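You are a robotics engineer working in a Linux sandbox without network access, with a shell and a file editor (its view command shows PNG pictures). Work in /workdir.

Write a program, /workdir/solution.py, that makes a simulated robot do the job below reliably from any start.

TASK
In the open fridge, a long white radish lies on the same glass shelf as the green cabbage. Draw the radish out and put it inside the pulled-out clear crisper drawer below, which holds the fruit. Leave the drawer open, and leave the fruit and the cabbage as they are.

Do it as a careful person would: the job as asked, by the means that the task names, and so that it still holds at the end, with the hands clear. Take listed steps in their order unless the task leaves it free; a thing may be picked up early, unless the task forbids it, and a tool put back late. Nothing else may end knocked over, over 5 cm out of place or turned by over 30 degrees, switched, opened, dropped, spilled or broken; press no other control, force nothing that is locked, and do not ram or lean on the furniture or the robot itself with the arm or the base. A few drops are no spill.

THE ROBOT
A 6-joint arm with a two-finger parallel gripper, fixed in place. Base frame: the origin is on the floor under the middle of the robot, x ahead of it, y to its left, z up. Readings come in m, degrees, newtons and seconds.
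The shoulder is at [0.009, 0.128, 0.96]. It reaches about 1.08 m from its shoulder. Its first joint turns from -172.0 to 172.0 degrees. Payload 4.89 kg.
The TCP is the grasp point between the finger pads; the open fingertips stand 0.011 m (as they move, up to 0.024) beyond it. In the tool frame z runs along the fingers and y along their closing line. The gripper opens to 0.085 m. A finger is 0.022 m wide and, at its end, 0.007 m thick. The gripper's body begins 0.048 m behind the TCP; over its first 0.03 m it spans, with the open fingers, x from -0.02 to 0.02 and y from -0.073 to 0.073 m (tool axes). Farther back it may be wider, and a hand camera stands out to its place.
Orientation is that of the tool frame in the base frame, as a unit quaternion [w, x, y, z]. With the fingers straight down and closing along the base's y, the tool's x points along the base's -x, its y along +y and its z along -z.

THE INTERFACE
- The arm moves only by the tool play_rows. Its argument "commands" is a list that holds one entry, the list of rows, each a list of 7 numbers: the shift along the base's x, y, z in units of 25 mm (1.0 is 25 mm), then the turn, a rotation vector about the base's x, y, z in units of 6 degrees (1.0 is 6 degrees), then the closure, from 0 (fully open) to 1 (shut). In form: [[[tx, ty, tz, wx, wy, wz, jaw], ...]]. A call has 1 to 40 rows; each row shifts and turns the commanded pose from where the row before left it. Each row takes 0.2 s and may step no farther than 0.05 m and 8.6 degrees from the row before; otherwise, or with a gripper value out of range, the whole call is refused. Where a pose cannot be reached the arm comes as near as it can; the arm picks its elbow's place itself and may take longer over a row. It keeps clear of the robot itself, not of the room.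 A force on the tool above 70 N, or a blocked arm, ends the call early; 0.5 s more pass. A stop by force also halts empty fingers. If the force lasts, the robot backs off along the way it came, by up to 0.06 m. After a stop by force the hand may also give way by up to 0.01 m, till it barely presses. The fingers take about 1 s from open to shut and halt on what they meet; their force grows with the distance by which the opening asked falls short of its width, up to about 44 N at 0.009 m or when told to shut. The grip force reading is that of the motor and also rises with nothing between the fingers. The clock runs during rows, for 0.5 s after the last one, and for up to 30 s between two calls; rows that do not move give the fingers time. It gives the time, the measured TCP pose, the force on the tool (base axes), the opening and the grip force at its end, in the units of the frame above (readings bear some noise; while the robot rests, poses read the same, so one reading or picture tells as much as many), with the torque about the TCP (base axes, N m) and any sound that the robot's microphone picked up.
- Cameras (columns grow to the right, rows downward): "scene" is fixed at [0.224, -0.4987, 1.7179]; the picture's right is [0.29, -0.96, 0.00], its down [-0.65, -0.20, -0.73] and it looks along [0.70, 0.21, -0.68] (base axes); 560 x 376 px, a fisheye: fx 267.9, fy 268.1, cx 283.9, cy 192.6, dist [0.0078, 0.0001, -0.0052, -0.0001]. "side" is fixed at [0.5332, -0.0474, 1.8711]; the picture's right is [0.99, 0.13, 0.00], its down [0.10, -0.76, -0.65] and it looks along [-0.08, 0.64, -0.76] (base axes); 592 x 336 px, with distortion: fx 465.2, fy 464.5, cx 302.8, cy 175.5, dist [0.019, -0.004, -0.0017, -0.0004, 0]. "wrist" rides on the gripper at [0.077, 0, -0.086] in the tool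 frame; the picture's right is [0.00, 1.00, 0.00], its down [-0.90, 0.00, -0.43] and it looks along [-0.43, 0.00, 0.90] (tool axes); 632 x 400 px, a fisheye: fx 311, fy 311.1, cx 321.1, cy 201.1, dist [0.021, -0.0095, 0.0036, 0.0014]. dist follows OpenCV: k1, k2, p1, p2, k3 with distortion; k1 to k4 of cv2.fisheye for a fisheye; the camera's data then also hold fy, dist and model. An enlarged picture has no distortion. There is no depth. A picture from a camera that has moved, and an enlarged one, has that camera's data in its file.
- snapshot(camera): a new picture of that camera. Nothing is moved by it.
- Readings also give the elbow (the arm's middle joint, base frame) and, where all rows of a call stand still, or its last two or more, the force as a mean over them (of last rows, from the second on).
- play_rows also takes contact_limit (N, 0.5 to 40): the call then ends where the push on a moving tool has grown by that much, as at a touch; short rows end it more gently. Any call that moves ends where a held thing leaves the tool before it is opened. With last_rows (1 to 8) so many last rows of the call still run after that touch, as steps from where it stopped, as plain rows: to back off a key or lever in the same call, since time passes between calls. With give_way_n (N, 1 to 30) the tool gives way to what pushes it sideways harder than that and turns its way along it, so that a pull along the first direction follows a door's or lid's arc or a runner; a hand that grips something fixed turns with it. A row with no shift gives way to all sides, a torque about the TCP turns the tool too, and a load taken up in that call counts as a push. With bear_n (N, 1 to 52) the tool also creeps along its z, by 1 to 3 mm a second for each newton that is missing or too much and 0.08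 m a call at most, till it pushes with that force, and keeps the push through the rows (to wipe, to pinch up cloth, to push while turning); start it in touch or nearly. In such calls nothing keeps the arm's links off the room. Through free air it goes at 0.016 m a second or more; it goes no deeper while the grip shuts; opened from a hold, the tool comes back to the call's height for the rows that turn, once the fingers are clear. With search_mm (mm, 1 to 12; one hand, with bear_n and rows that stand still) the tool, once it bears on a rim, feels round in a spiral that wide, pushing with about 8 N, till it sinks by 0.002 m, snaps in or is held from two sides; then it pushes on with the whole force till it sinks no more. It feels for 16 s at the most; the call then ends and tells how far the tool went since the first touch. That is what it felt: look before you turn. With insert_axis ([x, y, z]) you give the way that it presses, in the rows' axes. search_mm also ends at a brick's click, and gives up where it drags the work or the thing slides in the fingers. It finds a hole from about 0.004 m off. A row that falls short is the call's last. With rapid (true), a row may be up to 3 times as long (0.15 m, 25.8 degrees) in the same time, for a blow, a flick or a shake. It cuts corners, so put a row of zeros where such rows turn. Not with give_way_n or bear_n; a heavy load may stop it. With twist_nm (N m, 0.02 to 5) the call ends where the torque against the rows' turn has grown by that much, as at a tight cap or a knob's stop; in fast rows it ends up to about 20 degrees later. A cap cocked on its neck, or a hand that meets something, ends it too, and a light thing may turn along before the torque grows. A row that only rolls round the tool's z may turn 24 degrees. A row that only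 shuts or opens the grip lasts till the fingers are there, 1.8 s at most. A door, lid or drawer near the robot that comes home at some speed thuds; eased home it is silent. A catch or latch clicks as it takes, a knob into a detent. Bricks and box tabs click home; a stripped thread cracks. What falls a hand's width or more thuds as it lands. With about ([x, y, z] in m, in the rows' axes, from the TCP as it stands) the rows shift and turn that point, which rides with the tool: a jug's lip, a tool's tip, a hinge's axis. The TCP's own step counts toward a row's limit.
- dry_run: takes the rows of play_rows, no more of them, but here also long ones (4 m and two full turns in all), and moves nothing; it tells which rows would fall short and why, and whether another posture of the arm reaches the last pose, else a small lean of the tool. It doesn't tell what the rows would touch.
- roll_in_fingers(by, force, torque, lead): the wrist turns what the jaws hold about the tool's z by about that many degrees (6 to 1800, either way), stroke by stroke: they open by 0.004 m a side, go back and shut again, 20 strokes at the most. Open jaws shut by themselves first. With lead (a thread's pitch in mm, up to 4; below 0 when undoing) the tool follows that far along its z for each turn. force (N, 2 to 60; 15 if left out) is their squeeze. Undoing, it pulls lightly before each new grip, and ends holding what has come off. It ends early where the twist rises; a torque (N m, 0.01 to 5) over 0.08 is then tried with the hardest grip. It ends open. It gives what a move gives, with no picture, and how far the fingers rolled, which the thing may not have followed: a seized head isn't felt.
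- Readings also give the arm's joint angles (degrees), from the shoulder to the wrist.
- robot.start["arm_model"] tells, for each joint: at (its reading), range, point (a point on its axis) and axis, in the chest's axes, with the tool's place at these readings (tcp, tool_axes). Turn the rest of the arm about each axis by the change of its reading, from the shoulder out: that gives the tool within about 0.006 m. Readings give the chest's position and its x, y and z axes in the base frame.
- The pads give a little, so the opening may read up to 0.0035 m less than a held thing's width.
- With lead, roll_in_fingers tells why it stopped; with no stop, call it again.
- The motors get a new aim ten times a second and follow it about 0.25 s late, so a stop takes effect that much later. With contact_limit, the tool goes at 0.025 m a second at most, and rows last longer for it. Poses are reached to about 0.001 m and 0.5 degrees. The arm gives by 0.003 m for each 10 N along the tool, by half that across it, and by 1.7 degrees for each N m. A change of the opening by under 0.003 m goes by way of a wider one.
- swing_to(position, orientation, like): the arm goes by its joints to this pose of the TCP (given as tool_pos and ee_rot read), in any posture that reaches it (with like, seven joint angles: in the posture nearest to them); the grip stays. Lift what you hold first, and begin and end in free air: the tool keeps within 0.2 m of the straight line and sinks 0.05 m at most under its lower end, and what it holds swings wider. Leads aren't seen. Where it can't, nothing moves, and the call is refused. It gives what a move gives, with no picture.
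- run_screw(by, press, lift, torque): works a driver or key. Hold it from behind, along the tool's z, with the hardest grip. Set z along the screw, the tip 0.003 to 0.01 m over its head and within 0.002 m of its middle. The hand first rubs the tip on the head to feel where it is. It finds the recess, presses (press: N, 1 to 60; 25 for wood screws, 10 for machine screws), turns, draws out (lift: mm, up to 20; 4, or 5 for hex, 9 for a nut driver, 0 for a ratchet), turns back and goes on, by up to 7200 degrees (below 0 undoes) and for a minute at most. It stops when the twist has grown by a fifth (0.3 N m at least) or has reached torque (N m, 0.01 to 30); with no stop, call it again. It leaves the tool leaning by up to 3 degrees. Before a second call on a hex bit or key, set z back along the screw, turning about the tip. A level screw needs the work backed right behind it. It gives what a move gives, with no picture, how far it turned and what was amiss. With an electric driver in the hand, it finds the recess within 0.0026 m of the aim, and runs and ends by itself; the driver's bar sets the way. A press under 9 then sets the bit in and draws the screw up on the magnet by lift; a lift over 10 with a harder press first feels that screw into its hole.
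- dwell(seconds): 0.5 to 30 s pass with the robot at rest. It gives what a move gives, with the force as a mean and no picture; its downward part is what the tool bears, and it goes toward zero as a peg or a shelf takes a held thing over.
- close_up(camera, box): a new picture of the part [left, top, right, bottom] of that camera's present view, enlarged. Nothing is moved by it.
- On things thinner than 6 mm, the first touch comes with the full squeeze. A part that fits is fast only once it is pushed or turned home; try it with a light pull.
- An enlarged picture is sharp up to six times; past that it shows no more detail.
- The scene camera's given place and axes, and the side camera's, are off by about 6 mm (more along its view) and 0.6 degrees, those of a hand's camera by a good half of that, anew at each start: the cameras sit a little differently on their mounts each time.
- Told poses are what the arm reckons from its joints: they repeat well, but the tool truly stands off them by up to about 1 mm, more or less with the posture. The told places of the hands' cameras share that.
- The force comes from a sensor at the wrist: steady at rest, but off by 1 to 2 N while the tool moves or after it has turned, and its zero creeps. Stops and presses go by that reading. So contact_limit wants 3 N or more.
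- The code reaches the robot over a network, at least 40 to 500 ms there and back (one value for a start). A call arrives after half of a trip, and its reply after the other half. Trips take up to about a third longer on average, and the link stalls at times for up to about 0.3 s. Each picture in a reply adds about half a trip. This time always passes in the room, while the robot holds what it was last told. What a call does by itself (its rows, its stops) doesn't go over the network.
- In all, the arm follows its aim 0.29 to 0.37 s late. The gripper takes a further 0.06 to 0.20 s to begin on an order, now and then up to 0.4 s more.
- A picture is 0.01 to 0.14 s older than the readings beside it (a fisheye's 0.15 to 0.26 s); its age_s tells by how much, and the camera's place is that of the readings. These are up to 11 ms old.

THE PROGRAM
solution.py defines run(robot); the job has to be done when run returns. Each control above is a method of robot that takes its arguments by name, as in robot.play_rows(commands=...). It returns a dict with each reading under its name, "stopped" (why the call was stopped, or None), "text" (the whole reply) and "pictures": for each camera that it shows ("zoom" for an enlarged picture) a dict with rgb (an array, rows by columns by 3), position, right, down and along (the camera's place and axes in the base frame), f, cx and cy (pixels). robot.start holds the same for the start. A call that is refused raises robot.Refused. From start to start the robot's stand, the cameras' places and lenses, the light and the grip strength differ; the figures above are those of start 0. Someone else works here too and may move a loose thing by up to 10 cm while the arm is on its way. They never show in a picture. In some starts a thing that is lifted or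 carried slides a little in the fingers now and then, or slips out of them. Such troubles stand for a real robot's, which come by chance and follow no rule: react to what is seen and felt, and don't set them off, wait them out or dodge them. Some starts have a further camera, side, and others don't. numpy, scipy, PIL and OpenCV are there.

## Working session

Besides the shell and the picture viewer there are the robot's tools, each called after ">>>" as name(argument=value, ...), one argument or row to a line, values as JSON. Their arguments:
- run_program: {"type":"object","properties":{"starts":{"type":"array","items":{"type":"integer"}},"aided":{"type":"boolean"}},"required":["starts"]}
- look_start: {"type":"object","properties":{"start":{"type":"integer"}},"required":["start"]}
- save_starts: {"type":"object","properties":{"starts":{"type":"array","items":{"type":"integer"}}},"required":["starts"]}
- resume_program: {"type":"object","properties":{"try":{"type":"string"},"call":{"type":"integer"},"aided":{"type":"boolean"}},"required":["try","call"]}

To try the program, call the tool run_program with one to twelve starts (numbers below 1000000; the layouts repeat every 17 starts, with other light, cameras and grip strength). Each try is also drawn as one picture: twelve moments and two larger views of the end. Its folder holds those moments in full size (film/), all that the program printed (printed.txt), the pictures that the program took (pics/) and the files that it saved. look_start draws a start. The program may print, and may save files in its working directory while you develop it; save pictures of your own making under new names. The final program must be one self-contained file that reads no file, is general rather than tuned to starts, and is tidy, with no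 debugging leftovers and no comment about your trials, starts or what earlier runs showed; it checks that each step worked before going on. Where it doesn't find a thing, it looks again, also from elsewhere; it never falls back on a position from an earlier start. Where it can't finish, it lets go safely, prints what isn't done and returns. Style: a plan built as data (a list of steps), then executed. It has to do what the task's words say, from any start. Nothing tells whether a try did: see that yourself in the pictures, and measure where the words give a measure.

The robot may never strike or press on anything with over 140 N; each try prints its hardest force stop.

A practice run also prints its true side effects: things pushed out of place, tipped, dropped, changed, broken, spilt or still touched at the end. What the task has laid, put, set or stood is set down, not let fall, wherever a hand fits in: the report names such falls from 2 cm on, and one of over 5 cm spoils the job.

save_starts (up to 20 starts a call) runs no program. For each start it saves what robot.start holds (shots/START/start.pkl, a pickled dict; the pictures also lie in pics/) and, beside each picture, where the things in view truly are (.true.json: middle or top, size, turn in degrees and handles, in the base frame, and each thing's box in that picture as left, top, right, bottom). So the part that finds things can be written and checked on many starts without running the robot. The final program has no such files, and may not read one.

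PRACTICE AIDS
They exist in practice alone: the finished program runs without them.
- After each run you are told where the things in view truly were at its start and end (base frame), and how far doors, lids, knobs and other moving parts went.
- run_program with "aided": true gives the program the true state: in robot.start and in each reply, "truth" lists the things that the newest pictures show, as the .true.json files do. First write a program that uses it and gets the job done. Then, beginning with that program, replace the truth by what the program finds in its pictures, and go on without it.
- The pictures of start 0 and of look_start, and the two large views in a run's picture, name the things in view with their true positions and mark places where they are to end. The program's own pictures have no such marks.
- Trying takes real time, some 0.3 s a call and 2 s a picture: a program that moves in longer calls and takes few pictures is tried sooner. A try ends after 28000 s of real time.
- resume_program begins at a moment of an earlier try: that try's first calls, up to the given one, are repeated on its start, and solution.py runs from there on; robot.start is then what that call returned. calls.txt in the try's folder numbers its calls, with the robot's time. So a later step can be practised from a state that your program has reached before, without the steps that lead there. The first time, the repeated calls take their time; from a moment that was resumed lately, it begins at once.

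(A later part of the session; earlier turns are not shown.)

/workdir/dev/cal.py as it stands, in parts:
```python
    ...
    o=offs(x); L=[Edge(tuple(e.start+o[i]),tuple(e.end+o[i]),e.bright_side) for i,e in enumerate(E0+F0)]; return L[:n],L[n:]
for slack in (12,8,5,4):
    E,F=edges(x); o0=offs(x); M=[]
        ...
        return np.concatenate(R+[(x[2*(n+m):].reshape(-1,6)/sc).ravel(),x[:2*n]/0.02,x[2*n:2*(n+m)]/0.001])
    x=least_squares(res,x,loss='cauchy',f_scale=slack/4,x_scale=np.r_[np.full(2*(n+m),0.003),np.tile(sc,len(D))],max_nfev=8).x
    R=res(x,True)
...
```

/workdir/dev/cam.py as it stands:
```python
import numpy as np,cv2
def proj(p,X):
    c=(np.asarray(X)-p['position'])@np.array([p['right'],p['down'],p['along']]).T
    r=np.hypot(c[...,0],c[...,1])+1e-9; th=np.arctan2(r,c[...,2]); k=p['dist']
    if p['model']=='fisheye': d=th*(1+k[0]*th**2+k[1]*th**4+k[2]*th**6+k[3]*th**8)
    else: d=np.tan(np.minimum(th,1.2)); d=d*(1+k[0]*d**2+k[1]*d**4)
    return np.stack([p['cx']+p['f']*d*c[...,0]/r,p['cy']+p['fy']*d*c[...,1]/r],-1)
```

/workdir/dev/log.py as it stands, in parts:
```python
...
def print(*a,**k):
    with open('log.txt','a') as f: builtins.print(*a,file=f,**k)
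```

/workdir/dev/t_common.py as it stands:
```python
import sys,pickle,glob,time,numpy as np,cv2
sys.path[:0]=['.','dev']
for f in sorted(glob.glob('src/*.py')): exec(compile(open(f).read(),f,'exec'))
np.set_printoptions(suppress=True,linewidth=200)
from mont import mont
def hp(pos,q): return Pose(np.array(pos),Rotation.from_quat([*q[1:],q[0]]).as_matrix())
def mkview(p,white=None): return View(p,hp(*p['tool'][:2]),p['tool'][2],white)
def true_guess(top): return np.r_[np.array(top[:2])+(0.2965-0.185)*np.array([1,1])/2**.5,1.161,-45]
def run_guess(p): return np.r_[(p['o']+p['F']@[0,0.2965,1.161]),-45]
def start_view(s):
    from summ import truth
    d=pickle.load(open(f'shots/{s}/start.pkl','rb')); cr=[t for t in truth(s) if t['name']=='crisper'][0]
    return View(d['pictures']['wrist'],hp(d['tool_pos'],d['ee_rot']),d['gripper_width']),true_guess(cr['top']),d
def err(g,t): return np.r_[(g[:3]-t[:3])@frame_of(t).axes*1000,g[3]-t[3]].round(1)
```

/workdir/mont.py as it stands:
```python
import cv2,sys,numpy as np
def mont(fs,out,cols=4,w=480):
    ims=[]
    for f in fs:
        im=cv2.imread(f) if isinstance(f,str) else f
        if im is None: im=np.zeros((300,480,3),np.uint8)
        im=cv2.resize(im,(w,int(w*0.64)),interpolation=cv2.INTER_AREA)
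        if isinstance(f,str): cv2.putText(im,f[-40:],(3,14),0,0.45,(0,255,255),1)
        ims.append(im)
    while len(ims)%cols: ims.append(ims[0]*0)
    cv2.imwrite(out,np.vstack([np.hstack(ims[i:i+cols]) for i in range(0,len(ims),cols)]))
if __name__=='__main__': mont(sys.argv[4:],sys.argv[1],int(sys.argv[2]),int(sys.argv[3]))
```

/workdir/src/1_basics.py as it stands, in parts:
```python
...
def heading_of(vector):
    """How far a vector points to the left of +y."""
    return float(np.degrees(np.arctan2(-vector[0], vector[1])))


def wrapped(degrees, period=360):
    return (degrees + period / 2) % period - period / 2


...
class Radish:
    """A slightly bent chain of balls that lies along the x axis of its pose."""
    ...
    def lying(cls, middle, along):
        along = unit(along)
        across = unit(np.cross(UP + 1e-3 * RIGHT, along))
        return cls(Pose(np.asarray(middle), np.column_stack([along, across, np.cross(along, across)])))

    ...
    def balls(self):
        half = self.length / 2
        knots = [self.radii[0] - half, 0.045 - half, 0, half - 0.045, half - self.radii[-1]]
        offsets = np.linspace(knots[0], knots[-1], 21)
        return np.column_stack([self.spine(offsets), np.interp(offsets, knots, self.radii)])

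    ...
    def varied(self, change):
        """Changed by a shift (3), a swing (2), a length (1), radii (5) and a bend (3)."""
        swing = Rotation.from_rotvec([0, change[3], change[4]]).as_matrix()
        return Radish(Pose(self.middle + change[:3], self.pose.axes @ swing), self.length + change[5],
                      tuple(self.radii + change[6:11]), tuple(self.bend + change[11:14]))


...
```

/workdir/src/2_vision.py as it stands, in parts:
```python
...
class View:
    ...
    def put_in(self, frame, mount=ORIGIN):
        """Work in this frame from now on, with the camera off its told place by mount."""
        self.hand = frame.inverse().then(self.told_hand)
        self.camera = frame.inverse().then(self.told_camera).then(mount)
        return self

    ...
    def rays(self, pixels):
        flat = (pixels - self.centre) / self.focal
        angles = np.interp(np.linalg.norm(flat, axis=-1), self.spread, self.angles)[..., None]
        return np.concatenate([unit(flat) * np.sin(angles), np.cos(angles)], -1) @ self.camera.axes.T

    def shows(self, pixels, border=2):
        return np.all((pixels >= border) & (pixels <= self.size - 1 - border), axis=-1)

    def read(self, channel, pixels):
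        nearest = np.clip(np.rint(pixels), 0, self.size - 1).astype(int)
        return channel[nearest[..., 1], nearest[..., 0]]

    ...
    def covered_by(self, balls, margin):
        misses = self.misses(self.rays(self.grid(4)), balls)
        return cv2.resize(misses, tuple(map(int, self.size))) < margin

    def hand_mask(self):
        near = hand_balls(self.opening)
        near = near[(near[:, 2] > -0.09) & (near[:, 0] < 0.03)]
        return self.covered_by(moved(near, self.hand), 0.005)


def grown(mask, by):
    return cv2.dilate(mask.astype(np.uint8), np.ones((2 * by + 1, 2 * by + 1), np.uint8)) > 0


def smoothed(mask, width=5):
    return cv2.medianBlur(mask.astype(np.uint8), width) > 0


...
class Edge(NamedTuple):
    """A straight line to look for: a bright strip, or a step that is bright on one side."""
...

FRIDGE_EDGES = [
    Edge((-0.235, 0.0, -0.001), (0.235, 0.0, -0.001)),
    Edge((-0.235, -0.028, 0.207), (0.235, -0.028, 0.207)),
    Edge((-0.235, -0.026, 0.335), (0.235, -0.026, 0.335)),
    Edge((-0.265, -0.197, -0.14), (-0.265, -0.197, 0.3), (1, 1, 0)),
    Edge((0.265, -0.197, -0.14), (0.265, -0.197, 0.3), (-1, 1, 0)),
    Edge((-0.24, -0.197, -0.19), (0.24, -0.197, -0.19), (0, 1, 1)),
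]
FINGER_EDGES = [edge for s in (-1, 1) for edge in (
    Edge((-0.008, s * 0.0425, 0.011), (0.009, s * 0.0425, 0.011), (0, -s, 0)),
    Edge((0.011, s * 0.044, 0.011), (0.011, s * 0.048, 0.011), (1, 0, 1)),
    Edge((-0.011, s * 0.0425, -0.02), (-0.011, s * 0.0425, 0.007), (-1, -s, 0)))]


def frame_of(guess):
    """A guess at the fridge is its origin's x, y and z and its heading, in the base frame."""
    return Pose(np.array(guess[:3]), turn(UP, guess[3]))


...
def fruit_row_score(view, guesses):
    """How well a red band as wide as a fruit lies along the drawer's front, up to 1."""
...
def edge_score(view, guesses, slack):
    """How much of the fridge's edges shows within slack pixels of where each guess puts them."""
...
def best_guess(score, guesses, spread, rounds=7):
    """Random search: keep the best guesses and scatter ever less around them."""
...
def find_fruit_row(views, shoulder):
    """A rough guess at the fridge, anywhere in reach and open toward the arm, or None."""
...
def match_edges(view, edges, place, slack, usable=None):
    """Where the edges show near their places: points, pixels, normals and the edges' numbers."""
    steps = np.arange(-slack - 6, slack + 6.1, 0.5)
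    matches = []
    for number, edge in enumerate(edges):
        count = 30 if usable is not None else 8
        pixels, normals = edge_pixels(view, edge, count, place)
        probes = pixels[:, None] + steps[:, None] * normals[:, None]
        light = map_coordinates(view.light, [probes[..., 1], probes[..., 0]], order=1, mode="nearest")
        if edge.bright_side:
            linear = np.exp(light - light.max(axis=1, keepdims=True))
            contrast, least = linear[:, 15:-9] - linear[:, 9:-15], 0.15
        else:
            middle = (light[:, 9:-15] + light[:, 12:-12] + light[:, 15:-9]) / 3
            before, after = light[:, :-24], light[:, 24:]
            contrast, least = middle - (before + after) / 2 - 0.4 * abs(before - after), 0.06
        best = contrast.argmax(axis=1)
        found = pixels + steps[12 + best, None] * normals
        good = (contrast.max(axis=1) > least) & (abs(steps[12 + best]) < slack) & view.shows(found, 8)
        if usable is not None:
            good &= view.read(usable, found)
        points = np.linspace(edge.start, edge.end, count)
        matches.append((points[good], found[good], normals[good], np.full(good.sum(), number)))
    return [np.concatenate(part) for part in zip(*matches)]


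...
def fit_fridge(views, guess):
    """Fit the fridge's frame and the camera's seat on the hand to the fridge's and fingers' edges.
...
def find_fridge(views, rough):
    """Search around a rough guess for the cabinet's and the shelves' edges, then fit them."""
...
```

View /workdir/m.png

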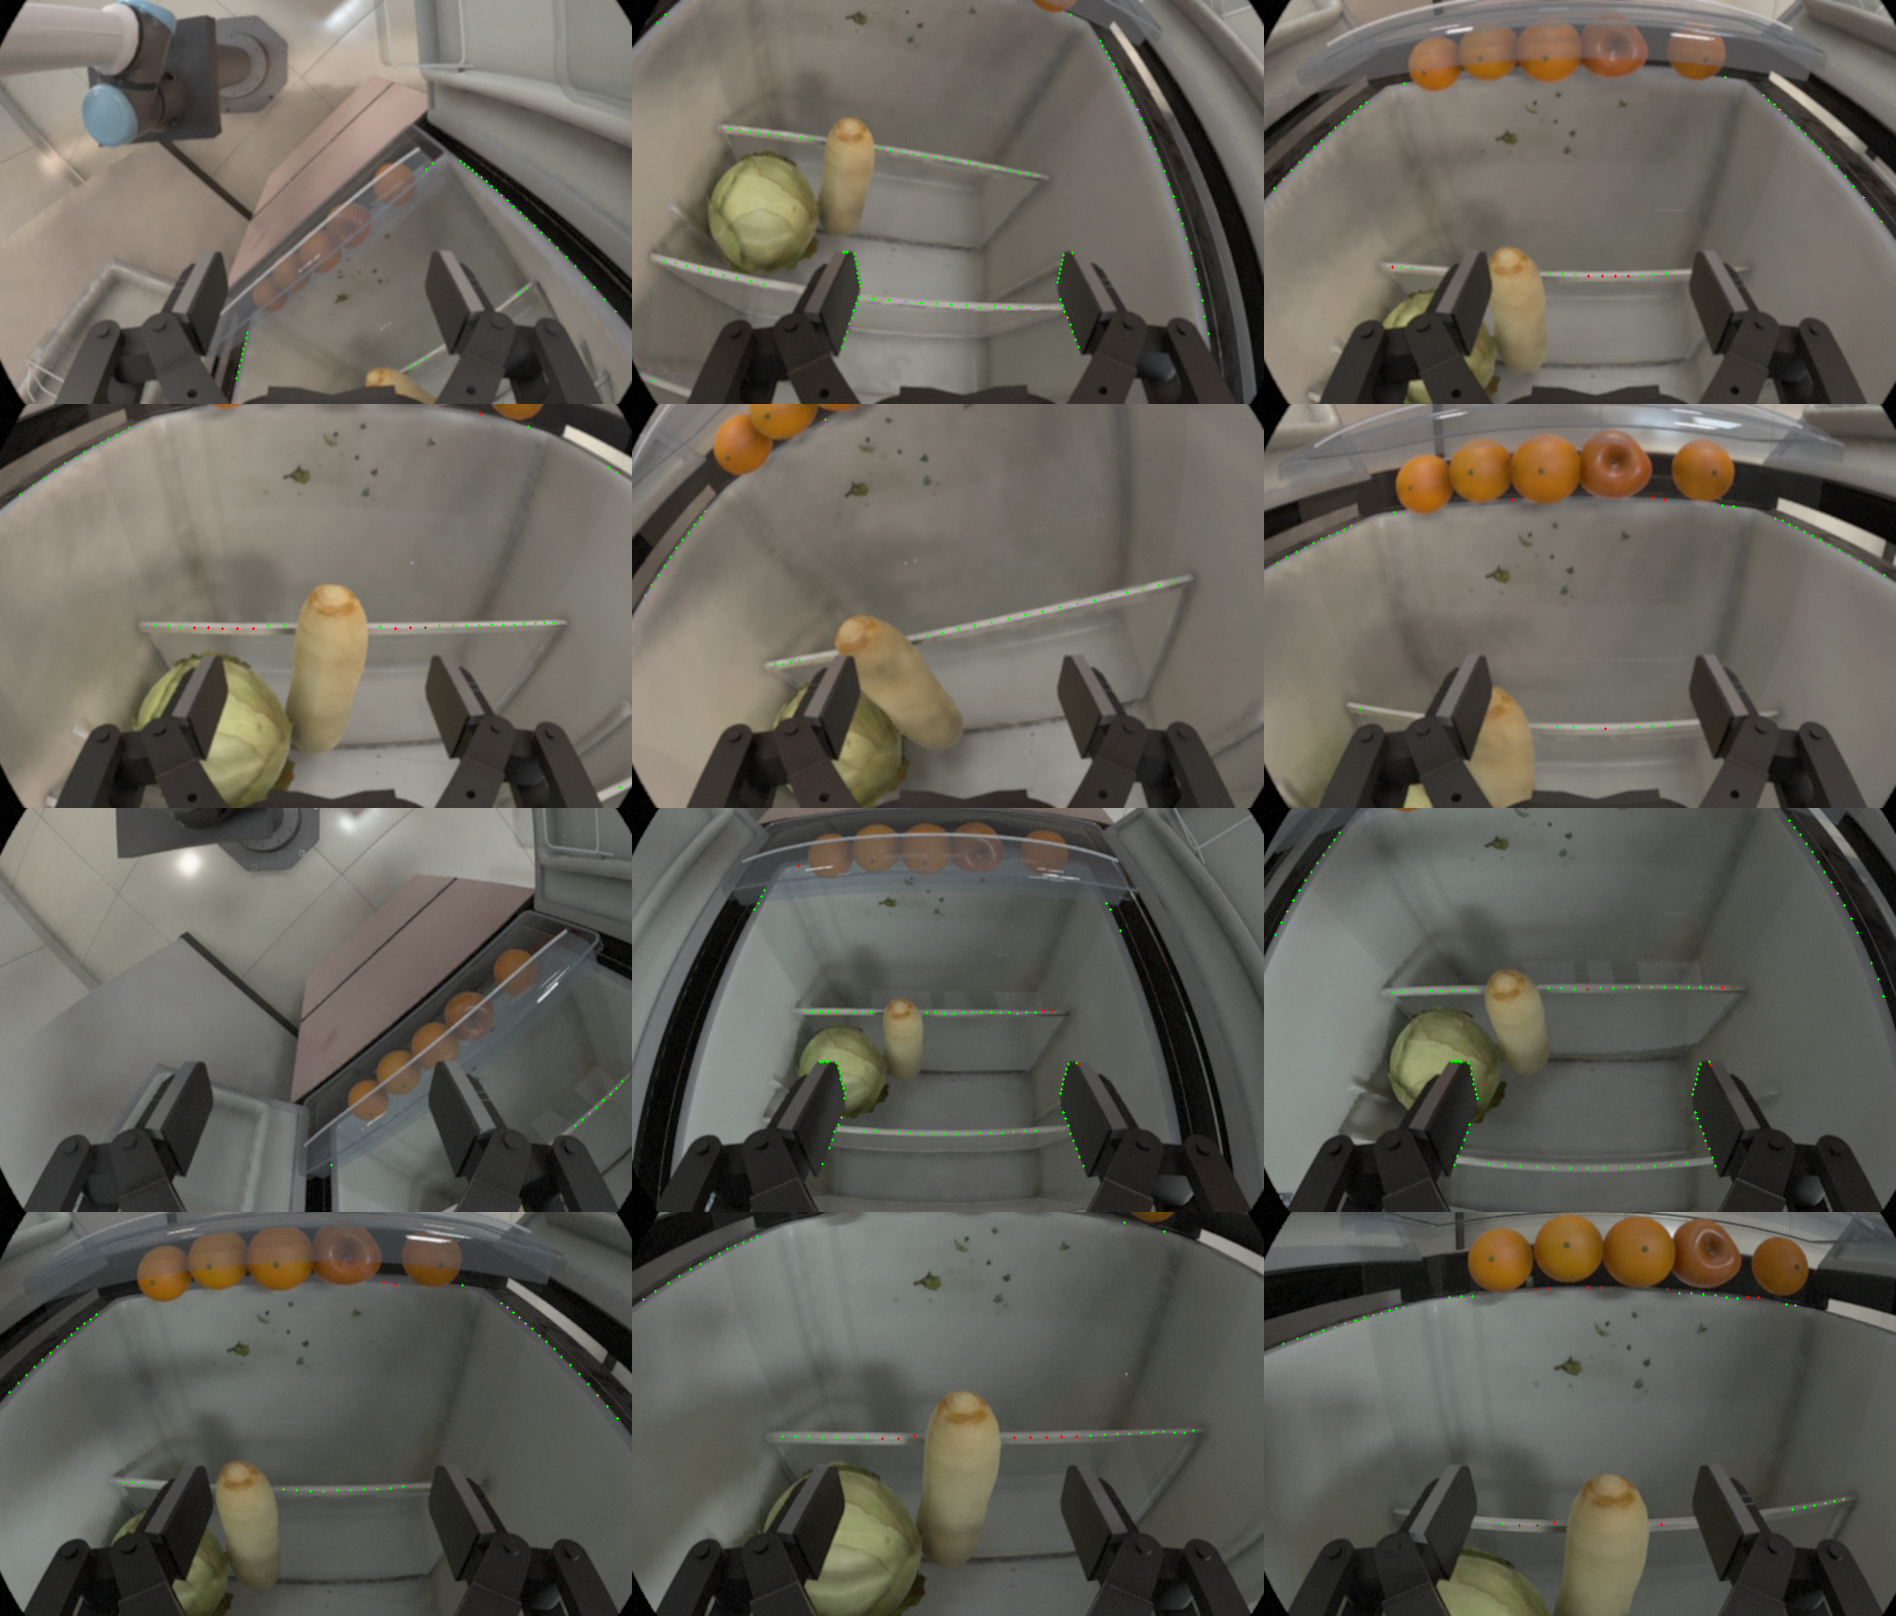

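```bash
cd /workdir && python - <<'E'
import re
s=open('src/2_vision.py').read()
a=s.index('FRIDGE_EDGES = ['); b=s.index('def frame_of')
s=s[:a]+'''FRIDGE_EDGES = [
    Edge((-0.235, 0.002, -0.003), (0.235, 0.002, -0.003)),
    Edge((-0.235, -0.026, 0.205), (0.235, -0.026, 0.205)),
    Edge((-0.235, -0.025, 0.333), (0.235, -0.025, 0.333)),
    Edge((-0.277, -0.185, -0.16), (-0.277, -0.185, 0.3), (1, 1, 0)),
    Edge((0.277, -0.185, -0.16), (0.277, -0.185, 0.3), (-1, 1, 0)),
    Edge((-0.24, -0.185, -0.197), (0.24, -0.185, -0.197), (0, 1, 1)),
]
FINGER_EDGES = [edge for s in (-1, 1) for edge in (
    Edge((-0.008, s * 0.0428, 0.0116), (0.009, s * 0.0428, 0.0116), (0, -s, 0)),
    Edge((0.011, s * 0.0425, 0.0075), (0.011, s * 0.045, 0.0075), (1, 0, 1)),
    Edge((-0.0123, s * 0.0433, -0.02), (-0.0123, s * 0.0433, 0.007), (-1, -s, 0)))]


'''+s[b:]
open('src/2_vision.py','w').write(s)
E
sed -i 's/max_nfev=8/max_nfev=25/; s/for slack in (12,8,5,4)/for slack in (10,6,4)/' dev/cal.py; time python dev/cal.py
cat > dev/t2.py <<'E'
exec(open('dev/t_common.py').read())
for r in sorted(glob.glob('runs/011_*')):
    S={p['tag']:p for p in pickle.load(open(r+'/shots.pkl','rb'))}
    v0,t,d=start_view(int(r.split('start')[1])); V=[mkview(S[k]) for k in('s','l1','l2','l3')]
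    g=find_fruit_row([v0],np.array([0.06,0,0.96])); t0=time.time()
    f=find_fridge([v0,V[0]],g); t1=time.time()
    f2=f and fit_fridge([v0]+V,f[0])
    print(r[9:],err(g,t),f and err(f[0],t),f2 and (err(f2[0],t),(f2[1].place*1000).round(1),Rotation.from_matrix(f2[1].axes).as_rotvec(degrees=True).round(2)),round(t1-t0,1),round(time.time()-t1,1))
E
python dev/t2.py | sed 's/array//g'
```

```text
10
6
4
0 [-0.235   0.0022 -0.0033] [ 0.235   0.0022 -0.0033] 2364 mad 0.5 in2 0.96
1 [-0.235  -0.0258  0.2047] [ 0.235  -0.0258  0.2047] 462 mad 0.45 in2 0.97
2 [-0.235  -0.0252  0.333 ] [ 0.235  -0.0252  0.333 ] 64 mad 0.41 in2 0.95
3 [-0.2757 -0.1844 -0.16  ] [-0.2757 -0.1844  0.3   ] 1135 mad 0.06 in2 1.0
4 [ 0.2783 -0.1845 -0.16  ] [ 0.2783 -0.1845  0.3   ] 1378 mad 0.4 in2 0.97
5 [-0.24   -0.185  -0.1972] [ 0.24   -0.185  -0.1972] 443 mad 1.06 in2 0.79
6 [-0.008  -0.0427  0.0113] [ 0.009  -0.0427  0.0113] 277 mad 0.3 in2 1.0
7 [ 0.0115 -0.0425  0.0072] [ 0.0115 -0.045   0.0072] 274 mad 0.43 in2 0.97
8 [-0.0125 -0.0435 -0.02  ] [-0.0125 -0.0435  0.007 ] 282 mad 0.36 in2 1.0
9 [-0.008   0.0435  0.0133] [0.009  0.0435 0.0133] 252 mad 0.39 in2 1.0
10 [0.0111 0.0425 0.0074] [0.0111 0.045  0.0074] 247 mad 0.72 in2 0.87
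11 [-0.0131  0.0437 -0.02  ] [-0.0131  0.0437  0.007 ] 288 mad 0.39 in2 1.0
[[ 0.73  1.15  0.44 -0.15 -0.17  0.29]
 [ 4.42 -4.06  1.52 -0.07  0.09  0.24]
 [-2.73  0.65 -3.06 -0.01  0.06  0.08]
 [ 2.01 -0.69  2.76 -0.18  0.07  0.  ]
 [ 0.17  0.92 -0.32 -0.02  0.1  -0.18]
 [ 3.62  2.25 -0.61  0.32  0.02  0.43]
 [ 2.93  3.29 -5.37  0.16 -0.3   0.27]
 [ 1.94  2.05 -0.54  0.22  0.18 -0.25]
 [ 0.75  1.84  2.88  0.31  0.27  0.09]
 [ 1.01  2.77  8.51  0.46 -0.4   0.41]
 [ 2.74  1.53 -3.37  0.43 -0.21  0.41]
 [-0.08  1.37 -0.78  0.01  0.32  0.04]
 [ 3.9   0.5  -9.34  0.34  0.19 -0.01]
 [-0.9   0.53  0.14 -0.02  0.1  -0.37]
 [-1.69  4.06  1.85  0.29 -0.34 -0.36]
 [-1.81 -1.45 -0.08 -0.22  0.04  0.23]
 [-1.1  -2.32 -2.37 -0.26 -0.07  0.03]
 [-2.8   5.61  7.62  0.27  0.03  0.62]] [ 0.73  1.11 -0.01  0.1  -0.    0.11] [2.21 2.22 4.06 0.23 0.2  0.27]
start14 [-17.7 -30.8  34.4   0.5] [-0.8  0.8 -0.   0.2] (([ 0.2,  0.6, -0.5,  0.1]), ([0.5, 1. , 0.3]), ([-0.17, -0.01,  0.2 ])) 1.1 0.2
start15 [ 94.7  23.5 -51.8  -0.1] None None 1.1 0.0
start16 [ 15.3  33.2 -53.4   0.4] [0.6 1.2 0.9 0.3] (([0.7, 1.1, 0.8, 0.2]), ([-2.6,  0.8, -3.2]), ([-0.15,  0.18,  0.03])) 1.1 0.2
start17 [  2.8   5.7 -14.2  -0.4] [ 0.3  0.9 -0.2  0.1] (([ 1. ,  0.4, -0.6,  0.1]), ([ 1.9, -0.4,  2.7]), ([-0.1 ,  0.13, -0.04])) 1.2 0.2
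start18 [ 10.3  -7.  -15.7  -0.4] [ 0.4  1.2 -0.2  0.2] (([ 1.5,  0.3, -0.3, -0.1]), ([ 0.4,  1. , -0.5]), ([-0.03,  0.05, -0.1 ])) 1.1 0.2
start19 [ -3.1  26.1 -41.3   0.2] [ 3.4  0.7 -0.2  0.4] (([1.9, 0.8, 0.1, 0.2]), ([ 3.4,  1.8, -0.6]), ([0.17, 0.08, 0.37])) 1.1 0.2
start20 [-25.1   3.6 -22.4   0.7] [1.4 1.  0.1 0.5] (([0.4, 0.8, 0.1, 0.2]), ([ 2.6,  3.2, -5.5]), ([ 0.06, -0.12,  0.14])) 1.1 0.2
start21 [-16.6   3.6 -23.3   0.2] [-10.1   8.5  -0.7  -0.2] (([1.7, 0.9, 0.3, 0.2]), ([ 2. ,  1.8, -0.7]), ([ 0.07,  0.23, -0.32])) 1.1 0.2
start22 [ 11.3  18.3 -23.8   0.3] None None 1.1 0.0
start23 [-9.4  1.9 -1.8  0.5] None None 1.1 0.0
real	0m48.516s
user	0m49.820s
sys	0m1.133s
```

```bash
cd /workdir && python - <<'E'
s=open('src/2_vision.py').read()
s=s.replace('''            linear = np.exp(light - light.max(axis=1, keepdims=True))
            contrast, least = linear[:, 15:-9] - linear[:, 9:-15], 0.15
''','''            dark, bright, beyond = np.exp([light[:, 9:-15], light[:, 15:-9], light[:, 21:-3]])
            contrast, least = (bright - dark) / np.maximum(bright, beyond), 0.18
''')
open('src/2_vision.py','w').write(s)
E
cat > dev/t2.py <<'E'
exec(open('dev/t_common.py').read())
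for r in sorted(glob.glob('runs/011_*')):
    S={p['tag']:p for p in pickle.load(open(r+'/shots.pkl','rb'))}
    v0,t,d=start_view(int(r.split('start')[1])); V=[mkview(S[k]) for k in('s','l1','l2','l3')]
    g=find_fruit_row([v0],np.array([0.06,0,0.96])); t0=time.time()
    views=[v0,V[0]]
    sc=lambda G: sum(0.4*fruit_row_score(v,G)+edge_score(v,G,5) for v in views)
    G=g+np.random.default_rng(0).normal(size=(8000,4))*(0.04,0.04,0.05,3)
    b,s=best_guess(sc,G,(0.012,0.012,0.015,1.5)); st=sc(t[None])[0]
    f=find_fridge([v0,V[0]],g); t1=time.time()
    f2=fit_fridge([v0]+V,b)
    print(r[9:],err(b,t),round(s,2),round(st,2),f and err(f[0],t),f2 and (err(f2[0],t),(f2[1].place*1000).round(1)),round(t1-t0,1),round(time.time()-t1,1))
E
python dev/t2.py | sed 's/array//g'
```

```text
start14 [-2.1 -9.1 -3.5  0.3] 1.08 0.98 [-0.7  0.6 -0.2  0.2] (([ 0.4,  0.5, -0.4,  0.1]), ([0.5, 1. , 0.3])) 2.1 0.2
start15 [-5.3  1.2  1.3  0.4] 0.98 0.82 None (([ 2. ,  0.2, -0.9,  0.1]), ([ 4.3, -3.9,  1.8])) 2.2 0.2
start16 [-2.3  7.3 -4.7  0.9] 1.04 0.94 [0.7 0.5 1.  0.2] (([0.5, 1. , 0.8, 0.2]), ([-2.7,  0.8, -3.2])) 2.2 0.2
start17 [ 3.1 -2.6 -3.4 -0.6] 1.43 1.23 [-0.2  0.9 -0.1  0.1] (([ 0.9,  0.4, -0.6,  0.1]), ([ 1.8, -0.4,  2.7])) 2.2 0.2
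start18 [-4.8  0.4 -5.9  1.1] 1.2 1.05 [ 0.   0.7 -0.5  0.1] (([ 1.2,  0.3, -0.4, -0.1]), ([ 0.4,  0.9, -0.5])) 2.1 0.2
start19 [ 0.1  9.7 -3.6 -0.2] 1.14 0.98 [ 3.5  0.4 -0.4  0.3] (([1.9, 0.6, 0. , 0.1]), ([ 3.4,  1.8, -0.7])) 2.2 0.2
start20 [15.   0.8 -1.9  1.1] 1.17 1.04 [1.5 0.9 0.1 0.5] (([0.4, 0.9, 0.3, 0.2]), ([ 2.6,  3.2, -5.5])) 2.0 0.2
start21 [-3.5 -4.1 -4.6 -0.8] 1.29 0.96 [-8.   8.  -1.3  0.6] (([1.9, 0.6, 0.5, 0.1]), ([ 2. ,  1.8, -0.6])) 2.1 0.2
start22 [-3.1  8.6 -3.2 -0.4] 0.98 0.83 None (([0.8, 1. , 0.5, 0.2]), ([0.4, 1.6, 3. ])) 2.1 0.2
start23 [-12.   -1.8   3.2   0. ] 1.35 1.29 None (([2.1, 0.6, 0.8, 0.3]), ([0.9, 2.3, 8.3])) 2.1 0.2
```

```bash
cd /workdir && python - <<'E'
import pickle,pprint
d=pickle.load(open('shots/0/start.pkl','rb'))
pprint.pprint(d['arm_model'],width=200,compact=True); print([k for k in d]); print(d['text'])
E
cat dev/col.py; cut -c1-260 runs/009_start2/log.txt; cut -c1-260 runs/008_start5/printed.txt | tail -30
```

```text
{'at': [21.9, -15.19, 0.0, 71.79, 56.63, 89.99, 21.85],
 'axis': [[0.0, 0.0, 1.0], [-0.373, 0.9278, 0.0], [0.0, 0.0, 0.0], [-0.373, 0.9278, 0.0], [0.373, -0.9278, 0.0], [-0.9278, -0.373, -0.0006], [0.0005, 0.0004, -1.0]],
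 'point': [[0.06, 0.0, 0.0], [0.0085, 0.128, 0.0], [0.0085, 0.128, 0.0], [-0.0459, -0.035, 0.4102], [0.2577, 0.087, 0.626], [0.2103, 0.2049, 0.626], [0.3032, 0.2422, 0.526]],
 'range': [[-170.0, 170.0], [-95.0, 112.0], [0.0, 0.0], [2.0, 164.0], [-66.0, 273.0], [-170.0, 170.0], [-175.0, 175.0]],
 'slides': [False, False, False, False, False, False, False],
 'tcp': [0.3032, 0.2422, 0.384],
 'tool_axes': [[-1.0, -0.0008, -0.0005], [-0.0008, 1.0, 0.0004], [0.0005, 0.0004, -1.0]]}
['stopped', 'text', 't', 'tool_pos', 'ee_rot', 'contact_force', 'ft_torque', 'gripper_width', 'finger_force', 'joint angles', 'elbow', 'chest position', 'chest axes', 'pictures', 'arm_model']
t: 0.0
tool_pos: [0.3031, 0.2425, 1.344]
ee_rot: [0.0, -0.001, 1.0, 0.0]
contact_force: [0.0, 0.0, 0.0]
ft_torque: [0.0, 0.0, 0.0]
gripper_width: 0.0853
finger_force: 0.1
joint angles: [21.9, -15.2, 0.0, 71.8, 56.6, 90.0, 21.9]
elbow: [-0.0458, -0.035, 1.3701]
chest position: [0.0, -0.0001, 0.9602]
chest axes: [[1.0, 0.0004, 0.0], [-0.0004, 1.0, 0.0], [0.0, 0.0, 1.0]]
import sys,pickle,cv2,numpy as np,glob
sys.path[:0]=['.','dev']
from cam import proj
from mont import mont
def tint(rgb):
    im=cv2.GaussianBlur(rgb.astype(np.float32),(0,0),1.0); lg=np.log(im+6)
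    a=lg[...,0]-lg[...,1]; b=lg[...,1]-lg[...,2]; lit=im[...,1]>0.6*np.median(im[...,1])
    return a-np.median(a[lit]),b-np.median(b[lit]),lg[...,1]
ims=[]
for r in sorted(glob.glob('runs/009_*')):
    S={p['tag']:p for p in pickle.load(open(r+'/shots.pkl','rb'))}
    def at(tag,X):
        p=S[tag]; a,b,l=tint(p['rgb']); x,y=proj(p,p['o']+p['F']@X).astype(int); return '%5.2f,%5.2f'%(np.median(a[y-2:y+3,x-2:x+3]),np.median(b[y-2:y+3,x-2:x+3]))
    print(r[9:].ljust(8),int(np.median(S['l2']['rgb'])),'rad',at('l2',[0.047,0.28,1.23]),at('l2',[0.05,0.38,1.23]),at('l2',[0.062,0.46,1.225]),'drw',at('check',[0,0.196,1.05]),'cab',at('l2',[0.11,0.34,1.29]),at('l2',[0.19,0.31,1.2]),'or',at('face',[0.004,0.069,1.026]),'ap',at('face',[-0.066,0.066,1.02]),'pink',at('face',[0,0.03,0.8]))
    if r[14:] in('0','3','8','9'):
      for tag in('face','l1','l2','pre'):
        a,b,l=tint(S[tag]['rgb']); h=np.degrees(np.arctan2(b,a)); s=np.hypot(a,b)
        hsv=np.dstack([(h*1.2)%180,np.full_like(h,255),np.clip(s*600,0,255)]).astype(np.uint8); ims.append(cv2.cvtColor(hsv,cv2.COLOR_HSV2BGR))
mont(ims,'m.png',4,440)
in t 13.2 p [0.046 0.292 1.197] F [0.  0.1 0.5] Mt [-0.02  0.05 -0.01] w 0.0853 0.0  
grip t 15.0 p [0.046 0.292 1.198] F [ 0.7 -0.   0.4] Mt [-0.06  0.14 -0.06] w 0.0687 40.9  
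drag t 17.6 p [0.    0.255 1.199] F [ 0.2  0.1 -2.7] Mt [0.02 0.13 0.03] w 0.0687 39.7  
       white radish [0.008 0.321 1.198] -139.0 1
grip t 18.7 p [0.    0.255 1.2  ] F [-0.1  0.8  0.1] Mt [ 0.02  0.13 -0.01] w 0.0853 0.1  
slide t 21.7 p [0.004 0.309 1.194] F [ 0.2 -0.9  0. ] Mt [-0.02 -0.12 -0.01] w 0.0853 0.1  
grip t 23.7 p [0.005 0.309 1.195] F [ 1.  -0.1  3.3] Mt [ 0.03  0.09 -0.05] w 0.0724 41.2  
lift t 25.3 p [0.003 0.298 1.204] F [-0.  -0.3 -8.1] Mt [-0.02  0.09 -0.01] w 0.0724 40.7  
       white radish [0.006 0.311 1.207] -139.0 1
turn t 29.8 p [-0.     0.198  1.215] F [-0.4  4.  -2.5] Mt [ 0.08 -0.04  0.11] w 0.07 41.4  
       white radish [0.01  0.199 1.122] 135.0 81
down t 31.5 p [0.001 0.198 1.168] F [-0.1  3.5 -3.1] Mt [ 0.36 -0.2  -0.  ] w 0.0252 1.6 stopped in row 5: the held thing left the tool; the commande 
       white radish [0.093 0.201 1.025] 135.0 43
       apple [-0.066  0.068  1.021] -25.0 8
grip t 33.5 p [0.001 0.198 1.168] F [-0.4  2.6 -2.5] Mt [ 0.27 -0.19 -0.01] w 0.0853 0.1  
turn-7 t 38.3 p [-0.002  0.286  1.209] F [-0.6  0.1 -8.2] Mt [0.07 0.14 0.01] w 0.072 27.0  
       white radish [0.003 0.298 1.211] -142.0 1
turn-11 t 40.2 p [-0.006  0.27   1.214] F [-0.4 -3.3 -2.3] Mt [ 0.09 -0.01  0.03] w 0.076 27.6  
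       white radish [0.001 0.261 1.175] -128.0 52
turn-15 t 41.5 p [-0.01   0.262  1.213] F [-0.8 -1.2 -8.3] Mt [0.14 0.17 0.02] w 0.076 27.3  
       white radish [-0.001  0.26   1.17 ] -125.0 63
turn-26 t 43.6 p [-0.014  0.242  1.216] F [-0.7  0.4 -8. ] Mt [0.07 0.09 0.03] w 0.076 27.0  
       white radish [-0.004  0.242  1.171] -132.0 68
turn-38 t 45.1 p [-0.017  0.223  1.214] F [-1.2 -0.4 -7.8] Mt [ 0.1  -0.02  0.03] w 0.076 26.7  
       white radish [-0.008  0.221  1.17 ] -144.0 68
turn-50 t 46.8 p [-0.02   0.205  1.216] F [-1.8 -0.6 -7.9] Mt [ 0.11 -0.11  0.01] w 0.076 26.7  
       white radish [-0.012  0.201  1.171] -155.0 68
turn-63 t 49.0 p [-0.013  0.203  1.215] F [-2. -1. -7.] Mt [ 0.01 -0.1   0.02] w 0.076 26.7  
       white radish [-0.006  0.197  1.171] -169.0 68
turn-76 t 50.6 p [-0.006  0.2    1.215] F [-3.9 -1.5 -6.5] Mt [-0.03 -0.33  0.01] w 0.076 26.3  
       white radish [-0.001  0.194  1.171] 178.0 68
turn-90 t 52.1 p [-0.     0.198  1.214] F [-3.9 -1.3 -6.3] Mt [-0.15 -0.3  -0.  ] w 0.076 26.9  
       white radish [0.004 0.19  1.17 ] 165.0 68
```

```bash
cd /workdir && cat > dev/col2.py <<'E'
exec(open('dev/t_common.py').read())
ims=[]
for r in sorted(glob.glob('runs/011_*'))+sorted(glob.glob('runs/009_*'))+glob.glob('runs/006*'):
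    S={p['tag']:p for p in pickle.load(open(r+'/shots.pkl','rb'))}
    H=np.zeros((300,300,3))
    for k in ('l1','l2','l3','pre'):
        if k not in S: continue
        v=mkview(S[k]).put_in(frame_of(run_guess(S[k])))
        rb=Radish.lying([0.049,0.06,0.037],[0.05,1,0]).balls(); cb=np.array([[0.168,0.0835,0.082,0.08]]); fb=np.array([[x,-0.228,-0.136,0.045] for x in np.linspace(-0.17,0.16,12)])
        hand=v.hand_mask()|grown(v.black,3)
        R=v.covered_by(rb,-0.008)&~hand&~v.covered_by(cb,0.01); C=v.covered_by(cb,-0.008)&~hand&~v.covered_by(rb,0.01); B=~hand&~v.covered_by(np.vstack([rb,cb,fb]),0.018)
        for c,m in enumerate((B,C,R)):
            H[...,c]+=np.histogram2d(-v.yellow[m],v.red[m],300,[[-0.9,0.2],[-0.25,0.35]])[0]
    im=np.clip(np.log1p(cv2.GaussianBlur(H,(0,0),1))*70,0,255).astype(np.uint8)
    P=lambda r_,y:(int((r_+0.25)/0.6*300),int((0.9-y)/1.1*300))
    for h in (55,84): cv2.line(im,P(0,0),P(np.cos(np.radians(h)),np.sin(np.radians(h))),(200,200,200),1)
    cv2.line(im,P(-1,0.15),P(1,0.15),(200,200,200),1); cv2.putText(im,r[9:],(5,15),0,0.5,(255,255,255),1); ims.append(im)
mont(ims,'m.png',6,300)
E
python dev/col2.py
```

```text
(no output)
```

View /workdir/m.png

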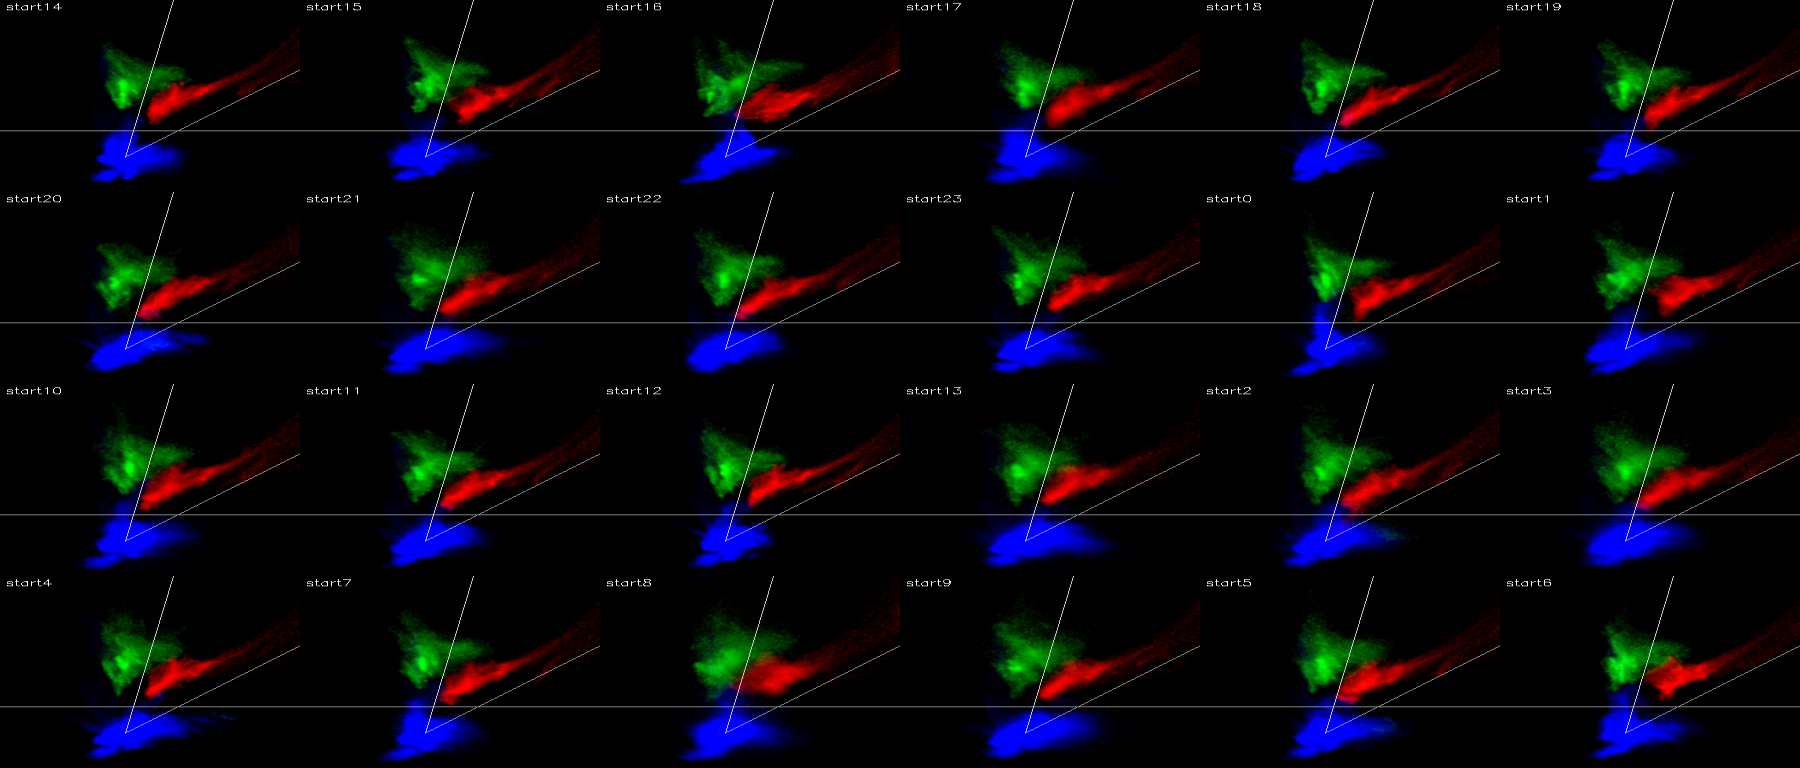

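```bash
cd /workdir && cat > src/3_produce.py <<'E'
# ---------------------------------------------------------------- finding the produce

NO_BALLS = np.zeros((0, 4))


def radish_colour(view):
    return (view.yellow > 0.155) & (view.red > 0.09 * view.yellow) & (view.red < 0.8 * view.yellow)


def cabbage_colour(view):
    return (view.yellow > 0.24) & (view.red < 0.09 * view.yellow + 0.5 * (view.yellow - 0.4).clip(0))


def fruit_colour(view):
    return view.red > 0.28


class Outline:
    """Where a colour shows in a view, leaving out what the hand or other things may hide."""

    def __init__(self, view, colour, others=NO_BALLS):
        self.view = view
        hidden = view.hand_mask() | grown(view.black, 4) | view.covered_by(others, 0.005)
        coloured = smoothed(colour(view), 7)
        self.inside, self.outside = coloured & ~hidden, ~coloured & ~hidden
        rim = self.inside & grown(self.outside, 1)
        self.rim = view.rays(np.argwhere(rim)[::5, ::-1])
        grid = view.grid(10)
        grid = grid[~view.read(hidden, grid)]
        self.rays, self.hits = view.rays(grid), view.read(coloured, grid)

    def holds(self, points):
        """For each point, whether it shows inside the outline and whether outside."""
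        pixels = self.view.pixels(points)
        return [self.view.shows(pixels) & self.view.read(mask, pixels) for mask in (self.inside, self.outside)]

    def overlap(self, balls, nearby):
        """The pixels that the balls and the colour nearby share, and those that either takes."""
        misses = self.view.misses(self.rays, balls)
        return (self.hits & (misses < 0)).sum(), (self.hits & (misses < nearby) | (misses < 0)).sum()


def agreement(outlines, balls, nearby=0.06):
    shared, either = np.sum([outline.overlap(balls, nearby) for outline in outlines], axis=0)
    return shared / (either + 5)


def within(outlines, heights, views_needed):
    """The points of the fridge at these heights that every outline allows."""
    points = np.array(list(product(np.arange(-0.25, 0.251, 0.01), np.arange(-0.27, 0.3, 0.01), heights)))
    inside, outside = np.sum([outline.holds(points) for outline in outlines], axis=0)
    return points[(inside >= views_needed) & (outside == 0)]


def fit_outlines(outlines, balls_of, spreads):
    """The change, within about these spreads, that makes the outlines' rays graze the balls."""
    spreads = np.array(spreads, float)
    change, free = np.zeros(len(spreads)), spreads > 0

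    def errors(values, rims, noise):
        change[free] = values * spreads[free]
        balls = balls_of(change)
        misses = np.concatenate([o.view.misses(rim, balls) for o, rim in zip(outlines, rims)]) / noise
        return np.r_[0.5 * np.sign(misses) * np.sqrt(np.log1p(misses ** 2)), values]

    values = np.zeros(free.sum())
    for nearby, noise in ((0.05, 0.008), (0.012, 0.002)):
        rims = [o.rim[abs(o.view.misses(o.rim, balls_of(change))) < nearby] for o in outlines]
        values = least_squares(errors, values, args=(rims, noise), max_nfev=25).x
        change[free] = values * spreads[free]
    return change


def fit_ball(outlines, ball):
    return ball + fit_outlines(outlines, lambda change: (ball + change)[None], (0.02, 0.02, 0.003, 0.003))


def find_cabbage(views):
    """The cabbage as one ball, or no ball where it does not show."""
    outlines = [Outline(view, cabbage_colour) for view in views]
    points = within(outlines, [CABBAGE_RADIUS], 1)
    if len(points) < 40:
        return NO_BALLS
    return fit_ball(outlines, np.r_[np.median(points, axis=0), CABBAGE_RADIUS])[None]


def find_fruit(views):
    """One ball for each fruit on the drawer's floor."""
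    outlines = [Outline(view, fruit_colour) for view in views]
    points = within(outlines, [DRAWER_FLOOR + FRUIT_RADIUS], 1)
    points, fruit = points[points[:, 1] < DRAWER_BACK], NO_BALLS
    while len(points):
        near = np.linalg.norm(points[:, None] - points, axis=-1) < 0.9 * FRUIT_RADIUS
        crowd = points[near[near.sum(axis=1).argmax()]]
        if len(crowd) < 18:
            break
        fruit = np.vstack([fruit, fit_ball(outlines, np.r_[crowd.mean(axis=0), FRUIT_RADIUS])])
        points = points[np.linalg.norm(points - crowd.mean(axis=0), axis=1) > 1.1 * FRUIT_RADIUS]
    return fruit


LYING = (0.03, 0.03, 0.0015, 0.015, 0.3)
LOOSE = (0.04, 0.04, 0.04, 0.5, 0.5)
NEW_SHAPE = (0.005,) + (0.003,) * 5 + (0.008, 0.004, 0.002)
KNOWN_SHAPE = (0,) * 9


def fit_radish(outlines, radish, spreads):
    return radish.varied(fit_outlines(outlines, lambda change: radish.varied(change).balls(), spreads))


def find_radish(views, others, known=None):
    """The radish on the shelf, on the drawer's floor or leaning somewhere between, or None."""
    outlines = [Outline(view, radish_colour, others) for view in views]
    low, high = DRAWER_FLOOR + RADISH_RADIUS, RADISH_RADIUS
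    best, least = None, 0.7
    for heights, freedom in (([high], LYING), ([low], LYING), (np.arange(low, high + 0.05, 0.015), LOOSE)):
        points = within(outlines, heights, 2)
        if len(points) < 30:
            continue
        along = np.linalg.eigh(np.cov(points.T))[1][:, -1]
        if known is None:
            guesses = [Radish.lying(points.mean(axis=0), along)]
        else:
            guesses = [replace(known, pose=Radish.lying(points.mean(axis=0), way * along).pose) for way in (1, -1)]
        for guess in guesses:
            radish = fit_radish(outlines, guess, freedom + (NEW_SHAPE if known is None else KNOWN_SHAPE))
            score = agreement(outlines, radish.balls()) - 0.03 * (freedom is LOOSE)
            if score > least:
                best, least = radish, score
    return best


E
cat >> dev/t_common.py <<'E'
def overlay(v,sets,label='',colour=None):
    im=np.ascontiguousarray((255*(v.picture['rgb'][...,::-1]/255)**0.7).astype('uint8'))
    for b,col in zip(sets,((0,0,255),(0,255,0),(255,0,0))):
        c,_=cv2.findContours(v.covered_by(b,0).astype('uint8'),cv2.RETR_LIST,cv2.CHAIN_APPROX_NONE); cv2.drawContours(im,c,-1,col,1)
    c,_=cv2.findContours(v.hand_mask().astype('uint8'),cv2.RETR_LIST,cv2.CHAIN_APPROX_NONE); cv2.drawContours(im,c,-1,(255,0,255),1)
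    if colour:
        c,_=cv2.findContours(smoothed(colour(v),7).astype('uint8'),cv2.RETR_LIST,cv2.CHAIN_APPROX_NONE); cv2.drawContours(im,c,-1,(255,255,0),1)
    cv2.putText(im,label,(40,20),0,0.6,(0,255,255),1); return im
def rs(r): return None if r is None else f'mid {(r.middle*1000).round(1)} head {wrapped(heading_of(r.along),180):.1f} slope {r.slope:.1f} L {r.length*1000:.0f} r {(np.array(r.radii)*1000).round(0)} b {(np.array(r.bend)*1000).round(0)}'
E
cat > dev/t3.py <<'E'
exec(open('dev/t_common.py').read())
ims=[]
for r in sorted(glob.glob('runs/011_*')):
    S={p['tag']:p for p in pickle.load(open(r+'/shots.pkl','rb'))}
    V=[mkview(S[k]) for k in('s','l1','l2','l3','d1','d2')]; t=run_guess(S['s'])
    g,m=fit_fridge(V,t)
    for v in V: v.put_in(frame_of(g),m)
    t0=time.time(); c=find_cabbage(V[:4]); f=find_fruit(V[4:]); t1=time.time(); rd=find_radish(V[1:],np.vstack([c,f])); t2=time.time()
    print(r[9:],(c[0]*1000).round(0),len(f),rs(rd),round(agreement([Outline(v,radish_colour,np.vstack([c,f])) for v in V[1:]],rd.balls()),2),round(t1-t0,1),round(t2-t1,1))
    if r[-2:] in('16','23'):
        print((f*1000).round(0))
        ims+=[overlay(v,[rd.balls(),c,f],r,radish_colour) for v in V[:5]+[mkview(S['pre']).put_in(frame_of(g),m)]]
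mont(ims,'m.png',3,632)
E
python dev/t3.py
```

```text
start14 [170.  77.  84.  82.] 5 mid [50.5 57.  34.7] head -5.6 slope 1.1 L 268 r [20. 36. 33. 31. 22.] b [ 2.  4. -1.] 0.92 0.1 0.3
start15 [166.  75.  89.  83.] 5 mid [49.6 57.3 34.6] head -5.7 slope 1.1 L 267 r [21. 37. 34. 31. 22.] b [ 2.  4. -1.] 0.95 0.2 0.3
start16 [170.  80.  85.  83.] 5 mid [49.9 56.4 34.4] head -5.6 slope 1.1 L 268 r [21. 36. 33. 31. 21.] b [ 3.  3. -1.] 0.94 0.1 0.3
[[-168. -230. -137.   35.]
 [ -67. -230. -135.   37.]
 [   4. -227. -136.   38.]
 [  75. -229. -136.   36.]
 [ 146. -223. -136.   35.]]
start17 [174.  76.  86.  85.] 5 mid [50.2 57.  35. ] head -5.8 slope 1.2 L 267 r [21. 36. 33. 31. 22.] b [ 2.  4. -1.] 0.94 0.1 0.2
start18 [171.  85.  87.  86.] 5 mid [51.  57.5 34.2] head -5.6 slope 1.2 L 267 r [21. 36. 33. 31. 22.] b [ 2.  4. -1.] 0.95 0.1 0.2
start19 [170.  77.  85.  83.] 5 mid [50.1 57.7 34.2] head -5.7 slope 1.2 L 268 r [21. 37. 33. 31. 22.] b [ 2.  4. -1.] 0.95 0.1 0.3
start20 [168.  74.  85.  80.] 5 mid [50.4 57.5 34.5] head -5.5 slope 1.3 L 268 r [21. 36. 34. 31. 22.] b [ 2.  3. -1.] 0.94 0.1 0.2
start21 [169.  76.  84.  82.] 5 mid [50.5 56.9 33.9] head -5.5 slope 0.7 L 268 r [21. 36. 34. 32. 22.] b [ 2.  4. -0.] 0.95 0.1 0.3
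start22 [164.  73.  89.  82.] 5 mid [49.2 57.7 34.3] head -5.5 slope 1.4 L 267 r [21. 37. 33. 31. 22.] b [ 1.  4. -0.] 0.94 0.1 0.3
start23 [171.  84.  86.  86.] 5 mid [49.3 57.  33.9] head -5.5 slope 1.3 L 267 r [21. 36. 34. 32. 22.] b [ 2.  3. -0.] 0.94 0.2 0.2
[[-169. -230. -137.   35.]
 [ -69. -230. -135.   37.]
 [   2. -227. -136.   38.]
 [ 146. -223. -136.   35.]
 [  74. -230. -136.   36.]]
```

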